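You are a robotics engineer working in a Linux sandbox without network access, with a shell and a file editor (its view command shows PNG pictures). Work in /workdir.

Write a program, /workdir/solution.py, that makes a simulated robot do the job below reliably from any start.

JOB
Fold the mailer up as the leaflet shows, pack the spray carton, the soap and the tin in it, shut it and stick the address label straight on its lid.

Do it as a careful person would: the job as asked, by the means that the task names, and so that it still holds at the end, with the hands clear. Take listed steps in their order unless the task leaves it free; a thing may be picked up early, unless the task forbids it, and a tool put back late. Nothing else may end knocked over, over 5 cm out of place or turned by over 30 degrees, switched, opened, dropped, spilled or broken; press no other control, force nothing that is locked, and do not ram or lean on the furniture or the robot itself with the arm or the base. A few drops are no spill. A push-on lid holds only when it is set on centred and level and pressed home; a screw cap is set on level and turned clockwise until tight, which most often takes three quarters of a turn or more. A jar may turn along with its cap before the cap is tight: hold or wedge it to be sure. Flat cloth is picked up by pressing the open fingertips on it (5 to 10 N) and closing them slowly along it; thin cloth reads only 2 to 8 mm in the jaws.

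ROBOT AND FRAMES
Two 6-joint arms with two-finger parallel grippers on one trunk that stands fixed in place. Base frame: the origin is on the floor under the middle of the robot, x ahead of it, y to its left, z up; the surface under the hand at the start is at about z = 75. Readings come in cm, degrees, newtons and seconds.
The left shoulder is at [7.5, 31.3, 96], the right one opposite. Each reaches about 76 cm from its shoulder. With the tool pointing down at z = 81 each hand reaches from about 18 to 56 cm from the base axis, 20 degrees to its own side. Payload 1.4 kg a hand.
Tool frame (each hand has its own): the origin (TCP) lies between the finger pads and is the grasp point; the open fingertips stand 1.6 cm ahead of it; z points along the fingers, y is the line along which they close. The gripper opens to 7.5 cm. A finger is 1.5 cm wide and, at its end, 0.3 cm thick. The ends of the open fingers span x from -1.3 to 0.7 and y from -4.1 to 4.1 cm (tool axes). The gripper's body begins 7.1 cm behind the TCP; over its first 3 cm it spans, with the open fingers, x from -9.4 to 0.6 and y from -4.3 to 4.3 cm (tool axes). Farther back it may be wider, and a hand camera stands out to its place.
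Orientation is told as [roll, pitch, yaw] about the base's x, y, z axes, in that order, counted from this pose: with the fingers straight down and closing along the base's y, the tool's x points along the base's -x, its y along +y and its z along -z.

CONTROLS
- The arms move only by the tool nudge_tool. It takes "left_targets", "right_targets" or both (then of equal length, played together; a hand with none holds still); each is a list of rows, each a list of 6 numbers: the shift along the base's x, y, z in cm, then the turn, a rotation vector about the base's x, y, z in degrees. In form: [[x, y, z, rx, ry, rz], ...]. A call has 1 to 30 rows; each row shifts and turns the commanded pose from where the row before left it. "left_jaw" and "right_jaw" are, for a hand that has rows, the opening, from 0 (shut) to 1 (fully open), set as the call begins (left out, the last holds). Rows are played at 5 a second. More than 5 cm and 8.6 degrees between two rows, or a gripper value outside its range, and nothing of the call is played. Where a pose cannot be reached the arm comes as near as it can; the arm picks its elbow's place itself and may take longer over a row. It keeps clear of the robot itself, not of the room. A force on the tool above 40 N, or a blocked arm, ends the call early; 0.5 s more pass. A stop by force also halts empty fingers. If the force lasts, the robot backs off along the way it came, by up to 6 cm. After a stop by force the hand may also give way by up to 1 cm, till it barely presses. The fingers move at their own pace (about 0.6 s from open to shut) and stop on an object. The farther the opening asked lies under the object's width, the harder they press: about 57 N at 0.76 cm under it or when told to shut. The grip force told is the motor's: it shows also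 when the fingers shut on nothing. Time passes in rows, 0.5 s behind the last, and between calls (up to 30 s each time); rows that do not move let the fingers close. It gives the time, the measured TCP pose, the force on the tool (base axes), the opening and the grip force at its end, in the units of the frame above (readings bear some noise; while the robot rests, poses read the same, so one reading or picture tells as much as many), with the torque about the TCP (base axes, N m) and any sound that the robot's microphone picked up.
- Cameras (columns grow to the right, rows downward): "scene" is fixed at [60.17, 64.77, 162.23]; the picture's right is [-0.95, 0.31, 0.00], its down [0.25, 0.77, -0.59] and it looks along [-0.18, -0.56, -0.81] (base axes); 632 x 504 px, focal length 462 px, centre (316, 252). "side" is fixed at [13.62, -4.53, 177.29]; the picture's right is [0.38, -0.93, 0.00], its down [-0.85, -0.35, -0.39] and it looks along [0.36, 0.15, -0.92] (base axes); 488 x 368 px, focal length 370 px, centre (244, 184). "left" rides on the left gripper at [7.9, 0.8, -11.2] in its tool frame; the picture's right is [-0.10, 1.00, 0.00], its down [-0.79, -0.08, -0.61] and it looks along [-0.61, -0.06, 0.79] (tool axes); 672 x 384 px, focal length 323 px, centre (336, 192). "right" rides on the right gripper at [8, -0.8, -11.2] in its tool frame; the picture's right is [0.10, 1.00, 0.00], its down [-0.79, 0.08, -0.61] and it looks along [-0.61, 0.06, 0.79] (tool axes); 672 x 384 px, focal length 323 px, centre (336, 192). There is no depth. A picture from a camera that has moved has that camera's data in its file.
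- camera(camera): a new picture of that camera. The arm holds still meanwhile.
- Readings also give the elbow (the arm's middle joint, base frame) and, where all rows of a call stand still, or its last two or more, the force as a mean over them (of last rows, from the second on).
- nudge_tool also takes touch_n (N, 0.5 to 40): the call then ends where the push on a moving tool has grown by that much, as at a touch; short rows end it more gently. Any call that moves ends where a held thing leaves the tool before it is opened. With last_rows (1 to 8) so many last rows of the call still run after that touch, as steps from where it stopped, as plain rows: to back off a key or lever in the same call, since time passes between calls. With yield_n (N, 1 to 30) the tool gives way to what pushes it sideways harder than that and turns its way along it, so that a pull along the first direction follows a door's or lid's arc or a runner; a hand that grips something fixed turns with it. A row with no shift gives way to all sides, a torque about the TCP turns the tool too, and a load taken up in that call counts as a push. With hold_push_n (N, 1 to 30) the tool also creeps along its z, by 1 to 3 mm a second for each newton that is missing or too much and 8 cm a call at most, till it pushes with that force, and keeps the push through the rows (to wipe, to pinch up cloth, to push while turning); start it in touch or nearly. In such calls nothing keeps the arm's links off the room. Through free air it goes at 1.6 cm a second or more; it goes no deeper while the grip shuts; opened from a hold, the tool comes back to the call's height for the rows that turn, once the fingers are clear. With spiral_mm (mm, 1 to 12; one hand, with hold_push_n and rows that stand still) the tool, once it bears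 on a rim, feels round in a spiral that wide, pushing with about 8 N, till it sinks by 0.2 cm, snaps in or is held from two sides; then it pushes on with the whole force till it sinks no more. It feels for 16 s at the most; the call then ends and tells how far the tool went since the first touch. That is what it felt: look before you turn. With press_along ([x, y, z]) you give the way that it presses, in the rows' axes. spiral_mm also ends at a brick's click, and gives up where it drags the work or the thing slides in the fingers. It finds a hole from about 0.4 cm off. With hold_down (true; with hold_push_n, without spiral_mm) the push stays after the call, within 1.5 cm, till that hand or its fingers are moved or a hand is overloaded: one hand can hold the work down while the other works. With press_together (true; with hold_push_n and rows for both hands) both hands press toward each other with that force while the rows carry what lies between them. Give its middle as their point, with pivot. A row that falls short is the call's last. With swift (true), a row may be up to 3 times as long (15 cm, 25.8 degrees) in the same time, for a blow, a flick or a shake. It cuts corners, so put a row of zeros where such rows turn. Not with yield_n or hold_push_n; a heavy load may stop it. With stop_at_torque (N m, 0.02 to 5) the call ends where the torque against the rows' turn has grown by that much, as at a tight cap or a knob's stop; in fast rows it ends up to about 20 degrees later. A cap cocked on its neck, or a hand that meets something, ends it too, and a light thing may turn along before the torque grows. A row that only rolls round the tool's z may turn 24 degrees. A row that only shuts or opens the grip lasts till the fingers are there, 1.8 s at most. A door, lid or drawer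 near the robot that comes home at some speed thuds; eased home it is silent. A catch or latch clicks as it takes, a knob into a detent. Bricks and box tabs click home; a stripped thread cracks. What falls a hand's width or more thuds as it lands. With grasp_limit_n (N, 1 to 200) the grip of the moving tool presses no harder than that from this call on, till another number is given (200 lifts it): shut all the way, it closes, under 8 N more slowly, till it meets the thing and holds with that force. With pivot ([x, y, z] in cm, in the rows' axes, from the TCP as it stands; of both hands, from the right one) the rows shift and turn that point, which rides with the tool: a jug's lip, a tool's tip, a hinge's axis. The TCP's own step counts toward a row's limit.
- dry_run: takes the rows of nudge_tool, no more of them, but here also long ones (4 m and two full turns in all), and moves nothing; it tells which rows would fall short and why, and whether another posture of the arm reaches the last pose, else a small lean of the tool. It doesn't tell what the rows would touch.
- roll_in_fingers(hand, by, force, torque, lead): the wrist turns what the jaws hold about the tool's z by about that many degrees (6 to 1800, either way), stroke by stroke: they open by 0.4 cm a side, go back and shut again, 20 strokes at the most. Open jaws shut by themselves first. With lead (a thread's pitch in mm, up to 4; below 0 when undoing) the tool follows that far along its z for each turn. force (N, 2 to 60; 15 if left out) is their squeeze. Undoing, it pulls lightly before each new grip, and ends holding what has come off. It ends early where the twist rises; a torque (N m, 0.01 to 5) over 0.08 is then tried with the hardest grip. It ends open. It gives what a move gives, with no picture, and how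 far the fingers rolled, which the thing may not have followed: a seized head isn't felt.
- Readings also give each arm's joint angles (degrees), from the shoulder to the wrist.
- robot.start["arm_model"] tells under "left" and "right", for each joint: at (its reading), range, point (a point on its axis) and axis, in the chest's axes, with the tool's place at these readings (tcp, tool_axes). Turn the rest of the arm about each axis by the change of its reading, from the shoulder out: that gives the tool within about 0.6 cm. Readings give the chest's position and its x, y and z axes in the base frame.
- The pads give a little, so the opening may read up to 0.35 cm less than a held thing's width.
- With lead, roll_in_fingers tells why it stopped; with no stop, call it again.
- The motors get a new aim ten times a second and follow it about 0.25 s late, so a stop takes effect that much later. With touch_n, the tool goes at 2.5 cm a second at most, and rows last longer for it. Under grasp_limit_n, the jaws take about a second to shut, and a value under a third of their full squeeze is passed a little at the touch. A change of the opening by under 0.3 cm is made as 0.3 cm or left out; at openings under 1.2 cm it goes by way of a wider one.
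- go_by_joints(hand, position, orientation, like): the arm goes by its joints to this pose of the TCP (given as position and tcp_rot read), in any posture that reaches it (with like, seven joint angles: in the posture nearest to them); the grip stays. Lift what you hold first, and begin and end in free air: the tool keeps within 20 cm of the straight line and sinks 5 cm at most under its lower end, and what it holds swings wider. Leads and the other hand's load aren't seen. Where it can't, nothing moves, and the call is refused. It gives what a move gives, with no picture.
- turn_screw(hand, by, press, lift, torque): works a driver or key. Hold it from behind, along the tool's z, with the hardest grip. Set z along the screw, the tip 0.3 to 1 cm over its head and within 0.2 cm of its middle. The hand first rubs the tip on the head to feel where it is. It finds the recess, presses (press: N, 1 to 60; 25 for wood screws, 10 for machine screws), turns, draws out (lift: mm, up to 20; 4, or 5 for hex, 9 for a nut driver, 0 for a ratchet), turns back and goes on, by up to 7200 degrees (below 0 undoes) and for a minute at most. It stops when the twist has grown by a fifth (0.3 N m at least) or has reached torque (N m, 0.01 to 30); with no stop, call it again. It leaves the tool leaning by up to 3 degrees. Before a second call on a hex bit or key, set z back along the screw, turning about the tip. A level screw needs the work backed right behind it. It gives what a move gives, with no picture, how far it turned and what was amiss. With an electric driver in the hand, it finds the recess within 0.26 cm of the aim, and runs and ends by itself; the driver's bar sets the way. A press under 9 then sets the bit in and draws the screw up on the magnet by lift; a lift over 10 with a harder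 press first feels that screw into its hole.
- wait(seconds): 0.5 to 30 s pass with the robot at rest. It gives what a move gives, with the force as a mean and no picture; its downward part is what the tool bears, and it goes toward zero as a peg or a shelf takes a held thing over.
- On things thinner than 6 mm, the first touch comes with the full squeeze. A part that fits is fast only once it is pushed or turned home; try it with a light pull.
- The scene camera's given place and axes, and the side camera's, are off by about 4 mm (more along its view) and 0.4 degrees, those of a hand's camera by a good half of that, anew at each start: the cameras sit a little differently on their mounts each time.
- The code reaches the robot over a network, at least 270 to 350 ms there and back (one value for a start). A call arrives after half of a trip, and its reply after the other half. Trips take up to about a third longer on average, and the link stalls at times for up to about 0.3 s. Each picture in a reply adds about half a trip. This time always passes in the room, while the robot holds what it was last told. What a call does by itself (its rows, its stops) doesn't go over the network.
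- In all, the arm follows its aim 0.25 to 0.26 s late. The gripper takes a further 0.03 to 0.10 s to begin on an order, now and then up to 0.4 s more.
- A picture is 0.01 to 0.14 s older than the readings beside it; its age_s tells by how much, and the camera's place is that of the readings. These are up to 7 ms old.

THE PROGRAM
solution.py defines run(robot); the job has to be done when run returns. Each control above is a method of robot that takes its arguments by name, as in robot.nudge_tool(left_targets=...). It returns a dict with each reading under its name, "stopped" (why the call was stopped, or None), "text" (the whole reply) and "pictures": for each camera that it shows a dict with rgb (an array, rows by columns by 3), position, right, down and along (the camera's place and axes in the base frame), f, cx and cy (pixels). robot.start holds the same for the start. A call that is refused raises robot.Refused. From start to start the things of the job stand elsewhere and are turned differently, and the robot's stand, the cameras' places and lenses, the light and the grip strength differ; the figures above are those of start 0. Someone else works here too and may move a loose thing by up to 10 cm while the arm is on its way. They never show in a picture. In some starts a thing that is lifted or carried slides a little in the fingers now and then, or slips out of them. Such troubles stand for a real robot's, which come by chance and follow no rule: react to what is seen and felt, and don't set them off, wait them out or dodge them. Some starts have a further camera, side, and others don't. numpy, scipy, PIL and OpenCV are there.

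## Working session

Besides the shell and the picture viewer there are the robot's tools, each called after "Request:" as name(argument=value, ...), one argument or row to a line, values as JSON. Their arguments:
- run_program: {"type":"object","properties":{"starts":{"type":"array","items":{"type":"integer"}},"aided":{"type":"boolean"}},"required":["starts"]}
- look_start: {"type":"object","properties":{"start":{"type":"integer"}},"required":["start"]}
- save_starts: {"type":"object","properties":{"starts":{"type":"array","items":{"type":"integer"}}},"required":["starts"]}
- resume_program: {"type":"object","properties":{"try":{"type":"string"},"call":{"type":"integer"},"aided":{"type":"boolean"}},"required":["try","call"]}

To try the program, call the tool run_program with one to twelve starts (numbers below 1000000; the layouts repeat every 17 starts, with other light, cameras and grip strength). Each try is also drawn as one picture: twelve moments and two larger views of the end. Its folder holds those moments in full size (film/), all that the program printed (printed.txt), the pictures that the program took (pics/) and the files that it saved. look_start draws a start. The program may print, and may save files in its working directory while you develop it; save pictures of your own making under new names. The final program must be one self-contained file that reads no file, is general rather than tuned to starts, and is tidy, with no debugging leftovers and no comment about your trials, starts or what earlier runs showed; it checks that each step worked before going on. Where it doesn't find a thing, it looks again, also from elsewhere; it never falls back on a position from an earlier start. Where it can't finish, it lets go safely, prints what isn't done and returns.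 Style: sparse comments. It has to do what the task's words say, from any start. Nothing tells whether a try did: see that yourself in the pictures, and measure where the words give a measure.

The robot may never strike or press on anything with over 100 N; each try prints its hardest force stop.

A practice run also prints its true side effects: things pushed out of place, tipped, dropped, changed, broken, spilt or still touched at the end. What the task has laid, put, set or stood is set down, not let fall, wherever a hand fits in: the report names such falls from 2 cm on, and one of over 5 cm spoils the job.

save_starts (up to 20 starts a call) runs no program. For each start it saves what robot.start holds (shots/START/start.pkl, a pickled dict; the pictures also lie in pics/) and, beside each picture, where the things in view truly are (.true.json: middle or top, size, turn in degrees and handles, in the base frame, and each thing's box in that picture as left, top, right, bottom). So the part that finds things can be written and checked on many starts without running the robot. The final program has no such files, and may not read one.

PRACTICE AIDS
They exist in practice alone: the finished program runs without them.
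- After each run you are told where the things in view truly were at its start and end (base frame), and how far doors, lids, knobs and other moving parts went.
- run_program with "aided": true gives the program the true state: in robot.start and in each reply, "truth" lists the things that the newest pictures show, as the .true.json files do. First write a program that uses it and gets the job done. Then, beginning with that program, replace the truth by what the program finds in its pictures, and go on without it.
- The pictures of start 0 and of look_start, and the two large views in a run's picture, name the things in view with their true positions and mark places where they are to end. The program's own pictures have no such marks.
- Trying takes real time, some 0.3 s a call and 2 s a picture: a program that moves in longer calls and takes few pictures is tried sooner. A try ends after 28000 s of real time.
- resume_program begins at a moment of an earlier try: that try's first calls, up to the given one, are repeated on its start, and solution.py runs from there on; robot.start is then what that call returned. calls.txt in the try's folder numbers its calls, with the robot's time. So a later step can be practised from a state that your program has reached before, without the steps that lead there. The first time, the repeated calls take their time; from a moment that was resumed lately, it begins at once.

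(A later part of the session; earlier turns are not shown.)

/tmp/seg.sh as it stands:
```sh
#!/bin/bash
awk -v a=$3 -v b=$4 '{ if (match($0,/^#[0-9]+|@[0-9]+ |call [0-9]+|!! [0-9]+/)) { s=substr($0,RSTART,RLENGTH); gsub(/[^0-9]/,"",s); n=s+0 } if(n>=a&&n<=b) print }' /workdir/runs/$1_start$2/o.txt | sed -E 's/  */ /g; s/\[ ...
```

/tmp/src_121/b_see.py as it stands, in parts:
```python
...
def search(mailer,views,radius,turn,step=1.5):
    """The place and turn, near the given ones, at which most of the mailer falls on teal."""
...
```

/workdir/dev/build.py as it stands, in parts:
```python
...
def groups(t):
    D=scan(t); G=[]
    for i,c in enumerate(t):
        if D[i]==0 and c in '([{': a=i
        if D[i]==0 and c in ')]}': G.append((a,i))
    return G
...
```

```bash
cd /workdir; cat dev/src/e_fold.py
```

```text
def torque(angle,length):
    """What it takes to bend a fresh crease, in N cm."""
    return .03*length*min(angle,13+.43*(angle-13))

class Flap:
    """Poses for raising a flat panel with the outer finger, which pushes on its cut edge and then on its underside."""
    GAP=5
    def __init__(s,u,v,depth): s.side,s.hinge,s.depth=int(np.sign(v)),vec(u,v,.15),depth
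    def at(s,angle,radius,tilt=8,along=0,across=0,lift=0,down=0):
        out=s.side*Y; Q,T=spin(s.side*X,angle),spin(s.side*X,-tilt)
        return s.hinge+Q@(out*radius+(lift-.15)*Z)-T@out*s.GAP/2,T@tool(0,6),Q@(across*Z-along*out)-down*Z

def on_front(side,inward,v,radius=4.3,push=(0,0),out=30):
    """A pose with the jaws across the front wall while that leans out a little."""
    return vec(-5.64,side*v,.15)+spin(Y,-11)@vec(inward,0,radius),tool(-90*side,11,-out*side),vec(push[0],push[1]*side,0)
def on_back_ear(side,wall,du,down=0,back=0):
    R=tool(0,du)
    return vec(5.64,9.4*side,.15)+spin(Y,-wall)@vec(4.4,0,3.2)-R[:,2]*back,R,-down*Z
def on_back_ears(*way): return {h:[on_back_ear(side,*point) for point in way] for side,h in HAND.items()}
def on_inner_wall(outer,top,inner,along):
    """The v and z of a point on the outer face of the inner side wall."""
    def way(angle): return vec(cosd(angle),sind(angle))
    return vec(9.83,.15)+6.9*way(outer)+.68*way(outer+top)+along*way(outer+top+inner)+.2*way(outer+top+inner-90)
def astride(side,z,down=0,out=0): return vec(3,9.5*side,z),tool(0,45),vec(0,out*side,-down)

class Folder(Arranger):
    """Makes the open box out of the flat mailer."""
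    def pick_edge(s,flap):
        """Catch a flat panel's cut edge on a fingertip, by friction."""
        h,r=HAND[flap.side],flap.depth
        for _ in range(4):
            s.hover(h,flap.at(0,r+1.1,lift=8),jaw=flap.GAP); s.locate(hands=[h])
            s.hover(h,flap.at(0,r+1.1,lift=3),flap.at(0,r+1.1,lift=1.2))
            s.go(h,flap.at(0,r+1.1,down=4),flap.at(0,r-.2,along=3.5,down=4),flap.at(0,r,along=8.5,down=4),step=.5,still=1)
            s.go(h,flap.at(0,r,along=8.5,down=2),flap.at(0,r,along=8.5),flap.at(8,r,along=8.5,across=1),step=.2)
            if s.lag(h)[1]*flap.side>-2.2: return
            s.go(h,flap.at(0,r,lift=2.5))
    def raise_flaps(s,side):
        """Bend up the end of a side panel, so that a finger fits under it later, and fold the back ear."""
        h,other=HAND[side],HAND[-side]; inner,top,ear=('inner',side),('top',side),('back ear',side)
        def raised(): return s.mailer[inner]+s.mailer[top]>12
        for _ in range(4):
            if raised() and s.mailer[ear]>72: return
            s.press(other,vec(7,-3.5*side,.3),tool(0,20,30*side),20)
            if not raised():
                flap=Flap(1,17.1*side,6.9); r=flap.depth; s.pick_edge(flap)
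                s.go(h,*[flap.at(a,r,along=9,across=1.5) for a in (20,30,40,50,58)],step=.8)
                p,R,force=flap.at(62,r,along=9,across=1.5); s.go(h,(p-s.lag(h)*[0,1,1],R,force),step=.8)
                s.go(h,flap.at(45,r,along=2),flap.at(30,r+1),flap.at(35,r+3),step=1.5)
                s.mailer.pose.update({inner:20,top:5})
            if s.mailer[ear]<=72:
                flap=Flap(8.5,9.48*side,5.12); r=flap.depth
                if s.mailer[ear]<9:
                    s.pick_edge(flap); s.go(h,*[flap.at(a,r,along=9,across=1.5) for a in (18,28,38)],step=.6)
                    s.go(h,flap.at(25,r,along=3),flap.at(15,r+1),step=1)
                else: s.hover(h,flap.at(0,r+1.5,15,lift=9),flap.at(15,r+1),jaw=flap.GAP)
                s.go(h,flap.at(3,r+1.3,28),flap.at(0,r+.8,30,down=1),step=1)
                s.go(h,flap.at(0,r-.6,30,2,down=1),flap.at(15,r-1,30,2,1),*[flap.at(a,3.8,30,1,torque(a,6.3)/3.8) for a in (30,45,65)],step=.7)
                over=[flap.at(a,3.8,np.interp(a,[90,150],[28,18]),0,torque(a,6.3)/3.8,-.15) for a in np.linspace(80,172,8)]
                s.go(h,*over,flap.at(176,3.8,18,0,12,-.15),step=1.2,still=3)
                s.go(h,*[flap.at(a,r,20) for a,r in ((172,3.8),(150,3.8),(120,4),(90,4.5),(80,8))],step=1.5)
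            s.withdraw(other); s.park(); s.locate({inner:(0,20,36),ear:(0,90,102)})
        raise Failed('the flaps did not stay up')
    def crease_front(s):
        """Tip the mailer by a back ear, take the front wall from below, stand it up and crease it."""
        h,other,v='right','left',-5.5
        def finger(p,du,out,gap,force=ZERO):
            R=tool(90,du,out); return vec(*p)-R[:,1]*gap/2,R,force
        def wall(angle,radius,out,du,share,along=0):
            Q=spin(Y,angle); return finger(vec(-5.64,v,.15)+Q@vec(-radius,0,-.2),du,out,5,Q@vec(along*share,0,share*torque(angle,19)/radius))
        def tipped(angle): return on_back_ear(1,back-angle,26-angle)
        back=s.take_back_ears(26,1); s.go(other,*[tipped(a) for a in (7,14,21)],step=1,turn=3,still=1)
        s.hover(h,finger((-12.9,v,13),5,15,7.5),finger((-12.9,v,8),15,15,7.5),jaw=7.5)
        s.go(h,finger((-12.8,v,4.7),20,15,7.5),finger((-10.9,v,3.8),20,15,7.5),step=1)
        s.play({h:[s.aim(h)],other:[tipped(21),tipped(11)]},jaw={h:0},step=.5,turn=2,grasp_limit_n=30)
        if not s.pinch(h,30): return False
        s.grip(other,3); s.withdraw(other,6)
        s.go(h,finger((-5.64,v,5.6),0,25,0),step=1,turn=4); s.go(h,finger((-5.64,v,3.2),0,25,0),step=1)
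        s.locate({'front':88}); s.press(other,vec(1.5,5,.3),tool(-90,0,-30),18); s.locate()
        s.go(h,wall(85,3.6,28,3,.3),wall(80,5.9,30,12,.6,-3),jaw=5,brace=other,step=1)
        s.go(h,*[wall(a,5.7,30,10,1.1) for a in (90,105,118,127)],brace=other,step=1); s.wait(20)
        s.go(h,*[wall(a,5.7,30,10,share) for a,share in ((115,.7),(100,.3),(80,0))],on_front(-1,0,4.5),brace=other,step=1.5)
        return True
    def fold_front_ear(s,side):
        """Sweep a front ear round and pinch it flat on the wall, which the other hand holds."""
        h,other=HAND[side],HAND[-side]
        def finger(inward,v,gap=5.4,radius=4.3,push=(0,0)): return on_front(side,inward-gap/2,v,radius,push,34)
        s.hover(h,finger(-2.2,16,radius=11),jaw=5.4); s.locate({'front':79}); s.hover(h,finger(-2.2,13.5))
        s.go(h,*[finger(n,v,push=F) for n,v,F in ((0,13.5,(.5,0)),(2,13.1,(1.5,-.5)),(3.3,11.9,(1.5,-1)),(3.4,10.2,(.5,-2)))],step=1,brace=other)
        s.go(h,finger(3.3,9.8,4.2,push=(0,-2)),finger(3.3,7.8,4.2,push=(0,-3)),jaw=4.2,step=.7,brace=other,grasp_limit_n=200)
        s.go(h,finger(.1,7,0),jaw=0,step=.3,brace=other,grasp_limit_n=30)
        if not s.pinch(h,30) or s.gap(h)<.42: return False
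        s.bear_down(h,10); s.mailer.pose['front ear',side]=168; s.leave_front(-side)
        return True
    def leave_front(s,side):
        h=HAND[side]; v=abs(s.aim(h)[0][1])
        s.go(h,on_front(side,0,v),on_front(side,1,v),jaw=4.2,step=.4,grasp_limit_n=200)
        s.go(h,on_front(side,1,v+1,8.5),on_front(side,1,v+3,12))
    def fold_front(s):
        """Crease the front wall and fold both its ears, each hand holding the wall for the other."""
        s.locate({'front':(0,s.mailer['front'],90),**{('front ear',side):(0,s.mailer['front ear',side],115) for side in SIDES}})
        if s.mailer['front']>50: s.hover('right',on_front(-1,0,7,12),on_front(-1,-.4,4.5),jaw=5)
        elif not s.crease_front(): return False
        if not s.pinch('right',40): return False
        if s.aim('left')[0][2]<2: s.withdraw('left',10)
        s.go('right',s.aim('right')); s.bear_down('right',10)
        if not (s.fold_front_ear(1) and s.fold_front_ear(-1)): return False
        s.locate({('front ear',1):103}); s.press('left',vec(1,5,.3),tool(-90,0,-30),18); s.leave_front(-1); s.withdraw('left',10); s.park()
        mailer=s.locate({'front':(30,68,90),**{('front ear',side):(0,103,115) for side in SIDES}})
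        return mailer['front']>50 and min(mailer['front ear',side] for side in SIDES)>55
    def take_back_ears(s,du,*sides):
        """Pinch back ears, and tell the angle of the back wall."""
        def above(wall,du,back): return {HAND[side]:[on_back_ear(side,wall,du,0,back)] for side in sides}
        for _ in range(4):
            s.play(above(s.mailer['back'],du+10,8),jaw=4,step=3.5,turn=8,free=True); was=s.origin
            wall=s.locate(hands=[HAND[side] for side in sides])['back']
            if norm(s.origin-was)>2: continue
            s.play(above(wall,du+2,3),free=True); s.play(above(wall,du,0),step=1.5,free=True)
            if all([s.pinch(HAND[side]) for side in sides]): return wall
            s.play(above(wall,du,0),jaw=4,still=3)
        raise Failed('the back ears could not be taken')
    def leave_back_ear(s,side):
        h=HAND[side]; s.go(h,s.aim(h),step=.7); s.grip(h,3.5); p,R=s.aim(h)
        s.go(h,p+vec(-2,0,5),(p+vec(-2,7*side,9),tool(0,20,-20*side)))
    def raise_back(s,goal,end):
        """Turn the back wall up by both its ears, stroke by stroke, and slide the mailer to a place meanwhile."""
        def stroke(last):
            s.play(on_back_ears(*[(a,du+a-wall,max(a-68,0)*.33) for a in np.linspace(wall,last,6)]),turn=5,still=1)
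            return last,du+last-wall
        du=np.clip(s.mailer['back']-25,17,28); wall=s.take_back_ears(du,*SIDES)
        while wall<58 or du>wall-36:
            wall=stroke(max(wall,min(wall+39,62)))[0]; du=max(17,wall-38)
            for side,h in HAND.items():
                s.grip(h,2); s.go(h,on_back_ear(side,wall,du),turn=8,still=1); s.grip(h,0)
        wall,du=stroke(max(wall,72)); s.carry(goal,*SIDES); stroke(end); s.mailer.pose['back']=91
    def crease_back(s):
        s.raise_back((WORK_X,s.creasing[1]),96); s.wait(12)
        s.play(on_back_ears((85,47,4),(70,32,1),(58,22)),turn=5)
        s.play(on_back_ears((58,22)),jaw=3.5,still=2); s.play(on_back_ears((58,26,0,7))); s.park()
        return s.locate({'back':(0,52,90)})['back']>33
    def lay_bar(s):
        """Stand the back wall up, lay the open left fingers on the ears and close them to draw the front wall up."""
        h,other='left','right'; R=tool(90,0,-45)
        def at(u,z,force=ZERO): return vec(u,4,z-.45),R,force
        def front_finger(): return s.tip(h)[0]-s.gap(h)/2
        s.raise_back(s.rolling,92); s.go(other,s.aim(other)); s.grip(other,2)
        s.go(other,(s.aim(other)[0]+vec(1,0,.9),tool(0,48)),still=1); s.grip(other,0); s.bear_down(other,14); s.leave_back_ear(1)
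        s.go(h,(vec(-7,15,15),tool(0,20,-30)),jaw=7.5,step=3,turn=8); front=s.locate({'back':90})['front']
        corner,_,z=vec(-5.64,0,.15)+spin(Y,front)@vec(-6.56,0,2.6); gap=min(2.3-corner,7.5); u=corner+.5+gap/2
        s.hover(h,(vec(-5,10,14),tool(70,10,-35)),at(u,11),at(u,z+1.2),jaw=gap)
        s.go(h,at(u,z+.1),at(u,z-.2,vec(1,0,-7)),step=.4,still=1)
        travel=.117*max(88.5-front,1); goal=front_finger()+travel; push=1
        while goal-front_finger()>.2 and gap>4:
            stride=np.clip(goal-front_finger(),.35,.8); t=np.clip(1-(goal-front_finger()-stride)/travel,0,1)
            gap-=stride; u+=stride/2; push=np.clip(push-3*s.lag(h)[0],-2,4)
            s.go(h,at(u,z+(6.7-z)*t,vec(push,0,-10-5*t)),jaw=gap,step=.4,still=1)
        s.go(h,at(u,6.7,vec(push-1,0,-18))); s.bar=*s.arms[h].goal,push-1; s.leave_back_ear(-1); s.hold_bar(-max(push,0))
    def hold_bar(s,more=0,**options):
        p,R,push=s.bar; s.bar=p,R,push+more
        s.go('left',(s.local(p),s.axes.T@R,vec(push+more,0,-18)),**options)
    def bar_place(s): return s.world(s.tip('left'))[0]-.04*s.bar[2]
    def shift_bar(s,goal):
        """Push the barring hand to a place, then leave it to the joints' friction."""
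        way=np.sign(goal-s.bar_place())
        while (goal-s.bar_place())*way>.04 and s.bar[2]*way<10: s.hold_bar(.7*way,still=1)
        s.hold_bar(-(2.5+5*np.clip((s.bar_place()-goal)*way,0,.6))*way)
    def right_bar(s):
        """Bring back the barred walls if they have toppled."""
        if s.bar and abs(drift:=s.bar_place()-s.barred)>.9: s.shift_bar(s.barred+.4*np.sign(drift))
    def lift_bar(s):
        p=s.aim('left')[0]; s.bar=None
        s.go('left',p,p+vec(-.3,0,1.5),p+vec(-4,0,4),(vec(-6,10,14),tool(70,10,-35)),(vec(-7,15,15),tool(0,20,-30)),step=3,turn=8)
    def bar_walls(s):
        """Hold front and back wall nearly upright with the left hand alone."""
        s.lay_bar(); s.go('right',(vec(-.5,-17,14),tool(90,5,15)),vec(-.5,-13,14),jaw=0,step=3,turn=8)
        if s.ease_walls(): s.barred=s.bar_place(); return True
        s.lift_bar(); s.park(); s.wait(5); s.locate({'front':(36,68,90),'back':(24,46,90)})
        return False
    def ease_walls(s):
        """Spread and shift the fingers till both walls lean out just enough for the side wall's top."""
        gap=s.gap('left')
        for slack in (2.4,2.7,3.1,3.1,3.1,3.1,3.1):
            mailer=s.locate({'front':(66,87,90),'back':(42,87,90)}); front,back=mailer['front'],mailer['back']
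            if min(front,back)<70: break
            if max(abs(front-87.3),abs(back-86.7))<slack: return True
            if abs(front+back-174)>2.8:
                gap=np.clip(gap+(front+back-174)/8.2,3.6,7.2); s.hold_bar(jaw=gap,still=2,grasp_limit_n=200)
            else: s.shift_bar(s.bar_place()+.045*(back-front))
        return 83.5<min(front,back) and max(front,back)<91
    def unbar(s):
        s.lift_bar(); s.locate(); s.go('right',astride(-1,s.tip('right')[2],2)); s.carry(s.packing,-1); s.bear_down('right',8); s.locate()
    def roll_wall(s,side):
        """Lift a side panel, roll it over the ears and pinch it down till its tabs click into the base."""
        h=HAND[side]
        def finger(at,out,gap=0,push=(0,0),u=-.5,du=25):
            R=tool(0,du,-out*side); return vec(u,at[0]*side,at[1])+R[:,1]*side*gap/2,R,vec(0,push[0]*side,push[1])
        def under(angles,out,depth): return finger(on_inner_wall(*angles,6.6)+vec(.5,0)-depth*vec(sind(out-16),cosd(out-16)),out)
        s.hover(h,finger((26,9),30),finger((26,1.2),38),jaw=0)
        for angle in (32,38,44):
            s.go(h,finger((23.3,.7),38),under((0,8,angle),38,2.2),step=.8,still=1); s.go(h,under((3,11,42),38,4.8),step=1.2,still=1)
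            if s.lag(h)[1]*side<2.2: break
            s.go(h,finger((26,1),38))
        else: raise Failed('the side panel could not be lifted')
        s.go(h,under((26,10,34),34,4.8),finger(on_inner_wall(45,10,33,2.2),27),finger(on_inner_wall(62,10,33,2.5),20),step=1.2)
        s.go(h,finger(on_inner_wall(74,11,36,2.9),20,7.5),jaw=7.5,step=.6,grasp_limit_n=200); s.right_bar()
        s.go(h,finger((7.2,9.6),18,7.5,(-1,-1)),finger((5.8,8.5),17,7.5,(-1,-2)),finger((4.8,7.1),15,7.5,(0,-2)),step=1)
        s.go(h,finger((4.6,5.5),8,5.8,(0,-2)),jaw=5.8,step=.5); s.go(h,finger((5.4,4.3),3,4.6,(0,-2)),jaw=4.6,step=.5)
        s.go(h,finger((6.3,3.6),0,3.8,(0,-1),3,45),jaw=3.8,step=.8,turn=5)
        s.go(h,astride(side,3.2),jaw=0,step=.3,grasp_limit_n=7,still=3); s.grip(h,0,7)
    def seat_wall(s,side):
        """Squeeze the wall to draw its tabs over their slots, slacken the grip and push till they click."""
        h=HAND[side]; arm=s.arms[h]; s.heard=''
        for _ in range(9):
            s.right_bar(); s.go(h,astride(side,3.2))
            if s.grip(h,0)>1: s.grip(h,2.4); s.go(h,astride(side,2.8)); s.grip(h,0)
            s.go(h,astride(side,3.2,0,3),jaw=0,grasp_limit_n=3,still=4)
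            arm.contact=vec(.5,0,-8.7); s.go(h,astride(side,2,5,3),astride(side,2,19,3),step=.4,still=3)
            clicked='click' in s.heard
            if clicked: s.grip(h,1.3); s.go(h,astride(side,2,21),jaw=1.3,still=1)
            else: s.go(h,astride(side,2,5)); s.grip(h,2.4); s.go(h,astride(side,2,10,-2),astride(side,2,19,-3),step=.4,still=2)
            s.go(h,astride(side,2.2,8),jaw=2.4); arm.contact=ZERO
            if clicked: break
        s.grip(h,0,30)
        if 'click' not in s.heard: raise Failed('the tabs did not click home')
        creases={(name,side):90 for name in ('outer','top','inner','front ear','back ear')}
        s.mailer.pose.update(creases,front=87,back=87); s.firm|={*creases,'front','back'}
    def carry(s,goal,*sides):
        """Slide the mailer to a place with the hands that hold it."""
        shift,turn=s.local(vec(*goal,TABLE)),-s.mailer['yaw']; ways={}
        for h in map(HAND.get,sides):
            (p,R),force=s.aim(h),s.axes.T@s.arms[h].force; push=-.5*force[2]*unit(rz(turn)@p+shift-p)
            ways[h]=[(rz(turn*t)@p+shift*t,rz(turn*t)@R,force+push) for t in np.linspace(0,1,5)]
            ways[h]+=[ways[h][-1]]*2+[(*ways[h][-1][:2],force)]
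        s.play(ways,step=.8,turn=3,still=1); s.adopt(s.mailer.posed(dict(x=goal[0],y=goal[1],yaw=0)))
    def leave_walls(s,goal=None):
        s.play({h:[(s.tip(h),tool(0,45),-2*Z)] for h in s.arms}); s.carry(goal or s.packing,*SIDES); s.play({h:[s.aim(h)] for h in s.arms},jaw=2.6,still=2,grasp_limit_n=200)
        s.play({h:[s.aim(h)[0]+vec(-2,0,3),(s.aim(h)[0]+vec(-4,0,8),tool(0,35)),(vec(-5,14*side,13),tool(0,20))] for side,h in HAND.items()})
        s.park(); s.locate()
    def place_box(s,goal):
        """Take the open box by its side walls and slide it to a place, unless it stands there."""
        for _ in range(3):
            if norm(s.origin[:2]-goal)<1.5 and abs(s.mailer['yaw'])<4: return
            s.play({h:[(vec(-4,12*side,12),tool(0,30))] for side,h in HAND.items()},jaw=4.5,step=3.5,turn=8,free=True); s.locate()
            s.play({h:[(vec(-1.5,9.5*side,9),tool(0,45)),vec(1,9.5*side,4.5)] for side,h in HAND.items()},step=1.5,free=True)
            for h in s.arms: s.grip(h,0,25)
            s.leave_walls(goal)
        raise Failed('the box would not slide')
```

```bash
cd /workdir; grep -n "^==" runs/122_start226/o.txt | cut -c1-150; /tmp/seg.sh 122 226 213 300
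```

```text
1:== no side camera
2:== survey call 0 t 0 |  @28.8,15.5,-24
20:== clear_table call 19 t 22 |  @28.8,15.5,-24
39:== drag call 37 t 66 |  @28.8,15.5,-24
63:== raise_flaps 1 call 56 t 97 |  @34.1,10.3,-1
89:== raise_flaps -1 call 84 t 148 | lbear=96 linn=21 ltop=2 @34.1,10.3,-1
115:== insist crease_back call 112 t 202 | rbear=96 rinn=20 rtop=2 @34.1,10.3,-1
156:== insist fold_front call 145 t 268 | back=46 lbear=90 rbear=89 @40.2,10.5,0
213:== insist bar_walls call 215 t 402 | back=42 front=72 lbear=96 lfear=104 rfear=103 rtop=4 @41.1,10.5,0
275:== let go call 279 | back=30 front=80 lbear=38 lfear=100 @40.2,13.9,31
328:== EXC call 324 Failed('the back ears could not be taken') ['insist:105', 'bar_walls:175', 'lay_bar:146', 'raise_back:130', 'take_back_ears:121'] 
 @215 L109 at [41.5 10 -0.4] err [0.4 -0.5 -0.4] 1198 0.91 rfear:93/103
== insist bar_walls call 215 t 402 | back=42 front=72 lbear=96 lfear=104 rfear=103 rtop=4 @41.1,10.5,0
#216 L115 l [3.1 9.4 12.6] e [0.1 -0.5 -0.5] F [-2 2 1] g 4.0 | 
#216 L115 r [3.1 -9.4 12.6] e [-0.6 0.5 -0.2] F [-4 -5 -1] g 4.16 | 
 @219 L116 at [41.5 9.9 -0.3] err [0.4 -0.6 -0.3] 691 0.92 rfear:93/103
#220 L118 l [5.8 9.4 8.3] e [-0.3 0.1 -0.3] F [-7 1 0] g 4.0 | 
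#220 L118 r [5.8 -9.4 8.3] e [0.2 -0.3 -0.2] F [-8 -6 -1] g 4.16 | 
#221 L118 l [6.8 9.4 5.5] e [-0 0.6 -0.1] F [-5 1 0] g 4.0 | 
#221 L118 r [6.8 -9.4 5.5] e [-0 -0.5 -0.1] F [-5 -5 0] g 4.16 | 
#222 grip l 0.21 53.8 @=(41.2, 10.9, 0, 0) lbear=90 lfear=103
#223 grip r 0.21 53.7 @=(41.2, 10.5, 0, 0) lbear=89 rbear=90
#224 L128 l [4.9 9.4 5.5] e [0.5 0.1 0.5] F [4 0 -2] g 0.21 | @=(41.4, 10.9, -1, 3) back=59 lbear=91 rbear=89
#224 L128 r [4.9 -9.4 5.5] e [0.1 0.3 0.5] F [4 4 1] g 0.2 | 
#225 grip l 2.01 0.0 
#226 L134 l [4.9 9.4 5.5] e [0.2 0.2 0.2] F [-1 -1 0] g 2.01 | 
#227 grip l 0.21 54.0 
#228 grip r 2.0 0.0 @=(41.5, 10.9, -1, 3) lbear=90
#229 L134 r [4.9 -9.4 5.5] e [0.1 -0.3 0] F [-5 -4 -1] g 2.0 | 
#230 grip r 0.2 53.8 @=(41.5, 10.7, -1, 3)
#231 L128 l [4 9.4 5.3] e [-0.1 0.1 0.2] F [4 0 -1] g 0.2 | @=(41.2, 10.7, 0, 4) rbear=90
#231 L128 r [4 -9.4 5.3] e [0.1 0.2 0.2] F [5 5 -1] g 0.2 | 
#232 L234 l [3.9 17.5 5.3] e [-0.6 0.3 -0.2] F [3 -1 0] g 0.2 | @=(40.7, 18.9, 1, 1) lbear=89 rout=1
#232 L234 r [4 -1.3 5.3] e [-0.2 0.3 -0.3] F [-3 -4 1] g 0.2 | 
#233 L128 l [2.3 9.4 4.4] e [-0.8 0.2 -0.8] F [2 2 6] g 0.21 | @=(40.4, 18.8, 1, 0) lbear=90 rbear=89
#233 L128 r [2.3 -9.4 4.4] e [-0.4 0.2 -0.6] F [3 4 4] g 0.2 | 
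#234 L146 r [2.3 -9.4 4.4] e [-0.3 0.1 -0.5] F [3 4 -2] g 0.2 | 
#235 grip r 2.0 0.0 
#236 L147 r [3.3 -9.4 5.3] e [0.2 -0 0.2] F [-3 -5 2] g 2.0 | 
#237 grip r 0.21 53.5 @=(40.4, 18.6, 1, 0) lbear=89 rbear=90 rout=0
#238 L147 r [3.3 -9.4 5.3] e [-0.1 0.2 -0.2] F [-2 -3 13] g 0.21 | back=91
#239 L123 l [2.3 9.4 4.4] e [-0.8 0.1 -0.8] F [0 0 0] g 0.21 | 
#240 grip l 3.51 0.0 lfear=104
#241 L124 l [0.3 16.4 13.4] e [-0.1 -0.1 0.1] F [-2 -1 0] g 3.51 | 
#242 L148 l [-7 15 15] e [0.3 0.2 0.5] F [4 1 1] g 7.5 | 
 @245 L148 at [40.8 18.1 0.7] err [0.4 -0.5 -0.3] 566 0.97 rfear:93/103 lbear:96/89
#246 L150 l [-0.9 4 7.9] e [0.2 -0 0.2] F [-3 0 2] g 7.5 | lid=-1
#247 L151 l [-0.9 4 6.5] e [0 -0.1 0.3] F [-1 -1 10] g 7.5 | front=71 lfear=106
#248 L156 l [-0.5 4 6.5] e [-0.1 -0 0.1] F [-2 -1 12] g 6.69 | front=77
#249 L156 l [-0.1 4 6.4] e [-0.4 0.1 0.1] F [-3 1 16] g 5.84 | @=(40.4, 18.7, 1, 0) back=92 front=81 lbear=90 lfear=104
#250 L156 l [0.2 4 6.2] e [-0.6 0.1 0.2] F [-7 -1 18] g 5.07 | front=86 lbear=89 lfear=101
#251 L157 l [0.2 4 6.2] e [-0.7 0.2 0.1] F [-4 0 22] g 5.07 | 
#252 L123 r [3.9 -9.6 5.3] e [0.2 0.2 0.2] F [0 1 2] g 0.2 | 
#253 grip r 3.5 0.1 
#254 L124 r [1.9 -16.6 14.3] e [0.2 0.1 0.2] F [-1 0 -2] g 3.5 | @=(40.4, 18.6, 1, 0) back=91
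#255 L160 l [0.2 4 6.2] e [-0.7 0.2 0.1] F [-1 3 21] g 5.08 | 
#256 L175 r [-0.5 -13 14] e [-0.1 0.2 -0.1] F [-7 -8 -1] g 0.0 | 
 @259 L183 at [40.8 18.2 0.5] err [0.4 -0.4 -0.5] 385 0.88 rfear:93/103 lbear:96/89 | F 86.3/85.8 B 90.5/91.4
#260 L160 l [0.1 3.9 6.2] e [-0.7 0.1 0.1] F [-5 0 21] g 5.08 | 
#261 L160 l [0.1 3.9 6.2] e [-0.7 0.1 0.1] F [-5 1 21] g 5.08 | back=92
#262 L160 l [0.1 3.9 6.2] e [-0.7 0.1 0.1] F [-4 1 21] g 5.08 | 
#263 L160 l [0.1 3.9 6.2] e [-0.7 0.1 0.1] F [-5 -1 21] g 5.08 | back=91
#264 L160 l [0.1 3.9 6.2] e [-0.6 0.1 0.1] F [-5 1 21] g 5.07 | 
#265 L160 l [0.1 3.9 6.2] e [-0.6 0.1 0.1] F [-4 0 19] g 5.07 | 
#266 L160 l [0.1 3.9 6.2] e [-0.6 0.1 0.1] F [-6 2 21] g 5.07 | 
#267 L160 l [0.1 3.9 6.2] e [-0.5 0 0.1] F [-8 0 20] g 5.07 | @=(40.4, 18.6, 0, 0) front=87
#268 L160 l [0.1 3.9 6.2] e [-0.4 0.1 0.1] F [-6 1 22] g 5.07 | back=90 lfear=100
#269 L160 l [0.1 3.9 6.2] e [2.2 0.3 0.1] F [-1 0 15] g 5.15 | @=(40.5, 18.6, 1, 2) back=67 front=82 lout=2
#270 L160 l [0.1 3.9 6.2] e [4.5 2.1 -1.5] F [3 2 15] g 5.21 | @=(43.2, 17.4, 17, 2) back=44 front=81 lbear=64 lout=1
 @273 L183 at [41.2 18.7 0.6] err [1.1 4.7 -29.4] 34 0.05 rfear:93/103 back:44/30 front:65/80 lbear:96/11 | F 65.5/80.5 B 44.3/29.5
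#274 L172 l [-7 15 15] e [0.2 0.2 0.4] F [3 1 1] g 5.14 | @=(40.2, 13.9, 31, 24) back=30 front=80 lbear=38 lid=1 lout=0 rtop=3
#275 L94 l [-5.8 22.1 18] e [-0 -0.1 0.1] F [-4 0 -2] g 5.14 | rinn=19
#275 L94 r [-6.2 -21.9 18] e [0.4 0.2 0.5] F [6 4 1] g 0.0 | 
 @279 L177 at [42.9 14.7 24.1] err [2.7 0.8 -6.9] 199 0.18 rtop:11/3 rfear:93/103 front:65/80 lbear:95/38 | F 65.4/80.5 B 32.6/29.5
== let go call 279 | back=30 front=80 lbear=38 lfear=100 @40.2,13.9,31
#280 L99 l [3.6 26.9 18] e [0 -0.1 0.1] F [-3 1 -1] g 5.14 | 
#281 grip l 7.5 0.1 
#282 L99 r [-14.4 -13.3 18] e [0 -0.1 0.3] F [-1 0 0] g 0.0 | 
#283 grip r 3.5 0.0 
#284 L100 r [-15.5 -13.6 26.8] e [0.1 -0.1 0.1] F [-1 0 -3] g 3.5 | 
#285 L94 l [2.7 22.9 18] e [-0.1 0 0.6] F [2 1 2] g 7.5 | 
#285 L94 r [-15.3 -17.3 18] e [0.3 -0.2 0.3] F [4 2 3] g 3.5 | 
 @288 L106 at [42.5 15.2 23.1] err [2.3 1.3 -7.9] 188 0.18 rtop:9/3 rfear:93/103 front:67/80 lbear:93/38 | F 66.6/80.5 B 29.3/29.5
#289 L115 l [4.3 9.4 12.2] e [0.3 -0.2 -0.1] F [0 0 2] g 4.0 | 
#289 L115 r [4 -9.5 12.1] e [-0.3 0.5 -0.1] F [-11 -5 -2] g 4.0 | 
 @292 L116 at [41.5 14.9 24.6] err [1.3 1 -6.4] 166 0.24 rfear:93/103 back:24/30 front:69/80 lbear:93/38 | F 69.1/80.5 B 23.9/29.5
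#293 L118 l [7.4 9.4 7.7] e [-0.1 -0 -0.3] F [-3 1 0] g 4.0 | back=36
#293 L118 r [6.1 -9.8 7.4] e [-0.1 -0.1 -0.4] F [-10 -3 0] g 4.0 | 
#294 L118 l [8.4 9.4 4.9] e [0 -0.1 -0.2] F [0 0 1] g 4.0 | 
#294 L118 r [6.8 -9.9 4.6] e [0 -0 -0] F [-9 -2 0] g 4.0 | 
#295 grip l 0.0 42.0 
#296 grip r 0.2 54.0 @=(40.9, 15.3, 25, 26) back=38 lfear=99 rbear=86
#297 L120 l [8.4 9.4 4.9] e [0.1 -0.1 -0.2] F [-2 0 0] g 4.0 | @=(40.7, 15.2, 25, 23) back=39
#297 L120 r [6.8 -9.9 4.6] e [0.4 0.1 -0.1] F [-7 -1 1] g 4.0 | 
#298 L115 l [4.7 9.4 12] e [-0 0.1 0.4] F [3 -1 0] g 4.0 | 
#298 L115 r [4.5 -9.5 11.9] e [-0.1 0.6 0.3] F [8 4 0] g 4.0 | 
```

```bash
cd /workdir; /tmp/seg.sh 122 243 19 58 | grep -v "^#.* l "; /tmp/seg.sh 122 243 360 400
```

```text
 @19 spray [38.6 46.9 112.7] err [-0.2 0.3 -0.3] 628 0.74
 @19 soap [27 -19.3 93.6] err [-0.2 0.6 -0.4] 350 0.73
 @19 tin [48.4 31.1 0.5] err [-0.3 0.4 -0] 371 1.0
 @19 addre [35.5 -26.4 -6.2] err [-0.2 0.6 -0.2] 295 0.95
== clear_table call 19 t 22 | @28.8,15.5,-24
 @21 spray [38.6 47.1 112.7] err [-0.2 0.5 -0.3] 113 0.74
 @23 spray [38.7 47.1 112.6] err [-0.1 0.5 -0.4] 99 0.69
 @27 spray [31.7 49.2 121.9] err [-0 0.6 -0.1] 136 0.94
#29 L135 r [27.6 -22.2 12.5] e [0.1 -0.1 0.2] F [3 2 0] g 2.0 | 
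 @30 soap [27 -19.4 93.1] err [-0.2 0.5 -0.9] 125 0.83
#31 L54 r [27 -19.4 6.2] e [-0 0 0] F [1 0 2] g 2.0 | 
 @32 soap [27 -19.4 93] err [-0.2 0.5 -1] 115 0.87
#33 L74 r [27 -19.4 1.7] e [-0.8 -0.1 -0.8] F [0 -1 1] g 2.0 | 
#34 L75 r [28.5 -40 1.7] e [0.5 -0.8 -0.4] F [-2 1 1] g 2.0 | 
#35 L76 r [28.5 -40 7.7] e [-0.2 -0.4 -0] F [0 0 -3] g 2.0 | 
 @36 soap [19.4 -25.2 77.4] err [-0.2 0.3 -0.6] 105 0.9
 !! 37 ["right hand out of reach, approached as far as the arm can: row 16 (row 16: the arm would meet the robot's body; short by 0.7 cm and 1.0 degrees)"]
#37 L135 r [21.1 -25.6 12.5] e [0 0 0] F [3 2 -1] g 2.0 | 
 @38 soap [19.3 -25.2 77.9] err [-0.3 0.3 -0.1] 111 0.78
 !! 39 ["right hand out of reach, approached as far as the arm can: row 1 (row 1: the arm would meet the robot's body; short by 3.4 cm and 1.0 degrees)"]
#39 L54 r [20.9 -25.7 12.4] e [0 0 0] F [1 0 0] g 2.0 | 
 @40 soap [19.4 -25 77.9] err [-0.2 0.5 -0.1] 97 0.63
#41 L77 r [20.9 -25.7 13] e [-0.4 -0.1 -0.1] F [-1 0 -2] g 2.0 | 
 @43 tin [48.5 31.1 0.1] err [-0.2 0.4 -0] 36 1.0
 @45 tin [48.5 31.1 -0] err [-0.2 0.4 -0] 36 1.0
 @49 tin [54.1 34.9 -0] err [0.1 0.5 -0] 36 1.0
 !! 51 ["right hand out of reach, approached as far as the arm can: row 13 (row 13: the arm would meet the robot's body; short by 1.0 cm and 0.0 degrees)"]
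#51 L135 r [21 -25.5 12.6] e [0 0 0] F [2 2 0] g 2.0 | 
 @52 soap [19.3 -25.2 78] err [-0.3 0.3 -0] 102 0.72
 !! 53 ["right hand out of reach, approached as far as the arm can: row 1 (row 1: the arm would meet the robot's body; short by 3.7 cm and 1.0 degrees)"]
#53 L54 r [21 -25.5 12.6] e [0 0 0] F [3 2 0] g 2.0 | 
 @54 soap [19.3 -25.1 77.7] err [-0.3 0.4 -0.3] 98 0.68
#55 L77 r [21 -25.5 13] e [-0.4 -0.1 0.1] F [0 1 0] g 2.0 | 
== drag call 55 t 109 | @28.8,15.5,-24
#56 L90 r [8.5 -13 6.3] e [-0.7 -0.2 -0.3] F [2 4 1] g 0.0 | 
#360 grip l 4.08 0.0 
#361 L34 l [-3 5.3 13] e [0.4 -0.2 0.6] F [3 -3 -1] g 4.08 | 
#362 L94 l [-7.2 21.7 18] e [0 -0.2 0.1] F [-5 0 -2] g 4.08 | 
== pack soap call 362 t 667 | back=89 @42.3,9.4,-3
 !! 363 ["right hand out of reach, approached as far as the arm can: row 15 (row 15: the arm would meet the robot's body; short by 0.6 cm and 0.0 degrees)"]
#363 L135 r [21.1 -25.8 12.7] e [0 0 0] F [4 -1 0] g 2.0 | 
 @364 soap [19.3 -25 78] err [-0.3 0.5 0] 96 0.63
 !! 365 ["right hand out of reach, approached as far as the arm can: row 1 (row 1: the arm would meet the robot's body; short by 3.8 cm and 1.0 degrees)"]
#365 L54 r [20.9 -25.8 12.7] e [0 0 0] F [3 0 0] g 2.0 | 
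 @366 soap [19.3 -25 78] err [-0.3 0.5 0] 92 0.6
#367 L77 r [20.9 -25.8 13] e [-0.5 -0.1 0] F [0 0 -2] g 2.0 | 
 !! 368 ["stopped in row 18 (right hand): the arm was blocked (arm near the robot's body); the commanded pose is now the measured one"]
#368 L135 r [20.9 -29.4 12.5] e [0 0 0] F [-4 0 -2] g 7.48 | 
 @369 soap [19.4 -24.8 78] err [-0.2 0.7 0] 145 0.94
 !! 370 ["right hand out of reach, approached as far as the arm can: row 2 (row 2: the arm would meet the robot's body; short by 1.7 cm and 1.0 degrees)"]
#370 L54 r [20.7 -27.5 9.2] e [0 0 0] F [2 1 2] g 7.48 | 
 @371 soap [19.4 -24.9 77.8] err [-0.2 0.6 -0.2] 150 0.97
 !! 372 ["right hand out of reach, approached as far as the arm can: row 1 (row 1: the arm would meet the robot's body; short by 1.5 cm and 1.0 degrees)"]
#372 L21 r [20.7 -27.5 9.1] e [0 0 0] F [2 -1 2] g 7.48 | 
#374 grip r 0.0 0.2 
 !! 375 ["right hand out of reach, approached as far as the arm can: row 5 (row 5: the arm would meet the robot's body; short by 1.2 cm and 0.0 degrees)"]
#375 L21 r [19.4 -25.9 4.7] e [0 0 0] F [-1 -2 2] g 0.0 | 
#376 L94 r [-5.1 -22.3 18] e [-0.5 -0.1 -0.5] F [-4 -3 -2] g 0.0 | 
#379 L135 r [-13.4 -35.4 16] e [0.3 -0.3 0.2] F [5 1 2] g 7.48 | 
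#382 L135 r [-8.8 -48.2 18] e [-0.5 -0.1 -0.3] F [-5 2 -1] g 7.48 | 
#385 L135 r [1.7 -37.7 18] e [-0.3 0.5 -0.2] F [-7 -2 -2] g 7.48 | 
#388 L135 r [-10.9 -26.3 18] e [0.4 0.1 0.4] F [4 1 1] g 7.48 | 
#391 L135 r [0.5 -53.8 18] e [-0.3 -0.2 -0.2] F [-1 0 0] g 7.48 | 
#394 L135 l [-12.4 5.7 18] e [-0.1 -0.1 -0.2] F [-4 2 -2] g 7.44 | 
#397 L135 l [-12.5 27.7 18] e [-0.1 -0 -0.2] F [-4 -2 -1] g 7.44 | 
== EXC call 399 Failed('the soap was not found') ['pack:51', 'find:72', 'find:64'] | @42.3,9.4,-3
```

```bash
cd /workdir; for d in runs/119_* runs/12[012]_*; do echo -n "$(basename $d | sed s/_start/:/) "; awk '/== insist bar_walls/{f=1} /== roll_wall/{f=0} f' $d/o.txt | python3 -c "
import sys,re
out=[];n=0;es=[]
for l in sys.stdin:
    m=re.search(r'\| F ([\d.]+)/([\d.]+) B ([\d.]+)/([\d.]+)',l)
    if m:
        if es: out.append('['+' '.join(es)+']'); es=[]
        out.append('F%s/%s B%s/%s'%m.groups())
    m=re.match(r'#\d+ L(15[7-9]|160) l .*e \[ *([-\d.]+).* g ([\d.]+)',l)
    if m: es.append(m[2])
print(*out)"; done | cut -c1-230
```

```text
119:171 [0.7] F93.2/92.5 B86.9/88.1 F93.0/92.5 B80.5/80.8 F87.6/87.3 B84.6/84.9
119:175 [0.2] F90.3/90.0 B87.6/88.2 F89.1/88.8 B85.4/85.5
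119:176 [-0.8] F88.5/88.1 B89.7/90.6 F86.8/86.3 B87.4/87.9
119:177 [-0.4] F88.0/87.6 B89.7/90.3 F86.6/85.9 B87.7/88.1
119:179 [-0.4] F88.2/87.9 B89.4/90.4 F87.0/86.6 B87.9/88.6
119:180 [-0.5] F86.4/86.1 B89.1/89.9 F88.3/87.9 B87.0/87.8
119:181 [-0.4] F87.3/86.8 B88.8/89.9
119:182 [0.1] F92.7/92.3 B86.4/86.3 F91.1/90.7 B83.4/83.1 F89.0/88.6 B85.4/85.2
119:183 [0.5] F93.1/92.5 B86.3/87.2 F93.1/92.5 B81.1/81.4 F87.3/87.1 B85.5/85.5
119:184 [0.9] F93.1/92.5 B86.2/86.8 F92.8/92.2 B82.2/82.3 F86.8/86.4 B85.1/85.1
119:185 [-0.1] F93.3/92.5 B87.9/89.2 F91.5/90.9 B83.2/83.3 F90.6/87.9 B85.3/86.3 F86.3/85.7 B87.9/88.5
119:186 [0.2] F92.4/91.7 B84.9/85.8 F91.3/90.6 B83.3/83.7 F90.3/89.7 B84.2/84.6
120:191 [-0.7 -0.7] F86.5/86.2 B89.2/90.0 [-0.7 -0.6 -0.6 -0.6 -0.5 -0.4 -0.4] F88.3/88.0 B86.8/87.7
120:192 [-0.8 -0.9] F87.2/86.4 B89.9/90.9 [-0.9] F85.3/84.5 B89.2/90.0
120:193 [-0.1 -0.1] F87.8/87.5 B88.5/89.7
120:194 [0.1 0.1] F89.5/89.0 B89.5/90.7 [0.2] F87.5/87.0 B87.0/87.8
120:196 [-0.8 -0.8] F88.5/88.2 B89.2/89.7 [-0.8] F86.1/85.8 B88.0/88.2
120:197 [0.3 0.7] F93.0/92.5 B85.2/86.4 [0.9] F92.5/91.8 B82.4/83.0 [0.9 0.9 0.8 0.6 0.4 0.3 0.4] F89.9/89.5 B84.8/85.4
120:198 [-0.4 -0.3] F89.1/88.5 B89.6/90.7 [-0.3] F86.9/86.4 B87.5/88.0
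120:199 [-0.4 -0.3] F86.5/86.3 B88.6/89.4
120:200 [0.4 0.7] F93.2/92.5 B86.1/87.6 [1.] F93.3/92.5 B81.2/81.6 [0.9 0.9 0.9 0.9 0.8 0.8 0.8 0.8 0.7 0.5 0.3 -0. 0.] F86.8/86.4 B85.0/85.2
120:202 [0.6 0.8] F93.0/92.5 B87.4/88.5 [1.] F92.4/91.9 B82.2/82.4 [1.1 1. 1. 1.1 1.1 1.1 1. 0.7 0.4 0.2 0.3] F86.7/86.4 B85.9/86.0
120:203 [-0.2 -0.2] F91.1/90.4 B89.4/90.5 [-0.] F89.2/88.5 B85.0/85.8
120:205 [0.7 1.1] F93.1/92.5 B85.5/86.4 [1.2] F92.4/91.8 B82.1/82.2 [1.1 1. 1.1 1.1 1. 0.9 0.8 0.5 0.5] F88.7/88.3 B84.3/84.4
121:207 [-0.1 0.1] F93.0/92.5 B88.3/88.4 [0.2] F90.2/89.7 B83.9/83.7 [0.2 0. 0.1 -0.1 -0.3 0.] F88.9/88.3 B85.3/85.2
121:209 [-0.2 -0.2] F89.7/89.1 B89.8/90.8 [-0.3] F86.8/86.2 B87.5/88.1
121:210 [-0.5 -0.6] F87.8/87.4 B90.0/90.9 [-0.6] F85.6/85.2 B88.7/89.2
121:214 [-0.6 -0.6] F86.7/86.7 B90.1/91.0 [-0.6] F85.4/85.3 B89.6/90.3 [-0.6 -0.6 -0.6 -0.5 -0.4 -0.3 -0.3] F87.0/87.0 B86.8/87.4
121:215 [-0.6 -0.5] F87.3/86.7 B89.5/90.6 [-0.4 -0.4 -0.4 -0.4 -0.4 -0.3 -0.2 -0.2] F89.2/88.6 B87.4/88.5
121:226 [-0.4 -0.4] F87.9/87.2 B89.9/90.9 [-0.5] F85.7/85.0 B88.7/89.3
121:231 [-0.5 -0.5] F84.7/84.5 B89.3/90.2 [-0.4 -0.4 -0.4 -0.3 -0.3 -0.2 0.1 0.1] F88.3/87.8 B84.4/85.2
121:232 [-0.1 -0.] F89.4/88.9 B88.9/89.2
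122:194 [-0.5 -0.5] F89.4/88.8 B89.9/91.1 [-0.5] F86.8/86.3 B88.0/88.9
122:226 [-0.7 -0.7] F86.3/85.8 B90.5/91.4 [-0.7 -0.7 -0.7 -0.7 -0.6 -0.6 -0.6 -0.5 -0.4 2.2 4.5] F65.5/80.5 B44.3/29.5 F65.4/80.5 B32.6/29.5 F66.6/80.5 B29.3/29.5 F69.1/80.5 B23.9/29.5 F69.2/80.2 B17.5/39.3 F69.1/80.2 B18.2/39.3 F
122:231 [-0.3 -0.3] F85.5/85.2 B89.1/89.5
122:242 [-0.6 -0.5] F88.0/87.6 B87.8/89.0
122:243 [-0.4 -0.4] F86.1/85.5 B89.7/90.9 [-0.4 -0.4 -0.4 -0.4 -0.3 0.1 0.] F89.5/88.9 B85.2/86.3
122:245 [-0.2 -0.2] F87.8/87.4 B89.0/90.0
122:248 [-0.6 -0.7] F88.8/88.4 B91.0/92.0 [-0.8] F85.5/85.2 B89.2/89.7
122:249 [0.1 0.1] F88.4/88.0 B89.7/90.3 [0.2] F87.1/86.7 B87.3/87.7
```

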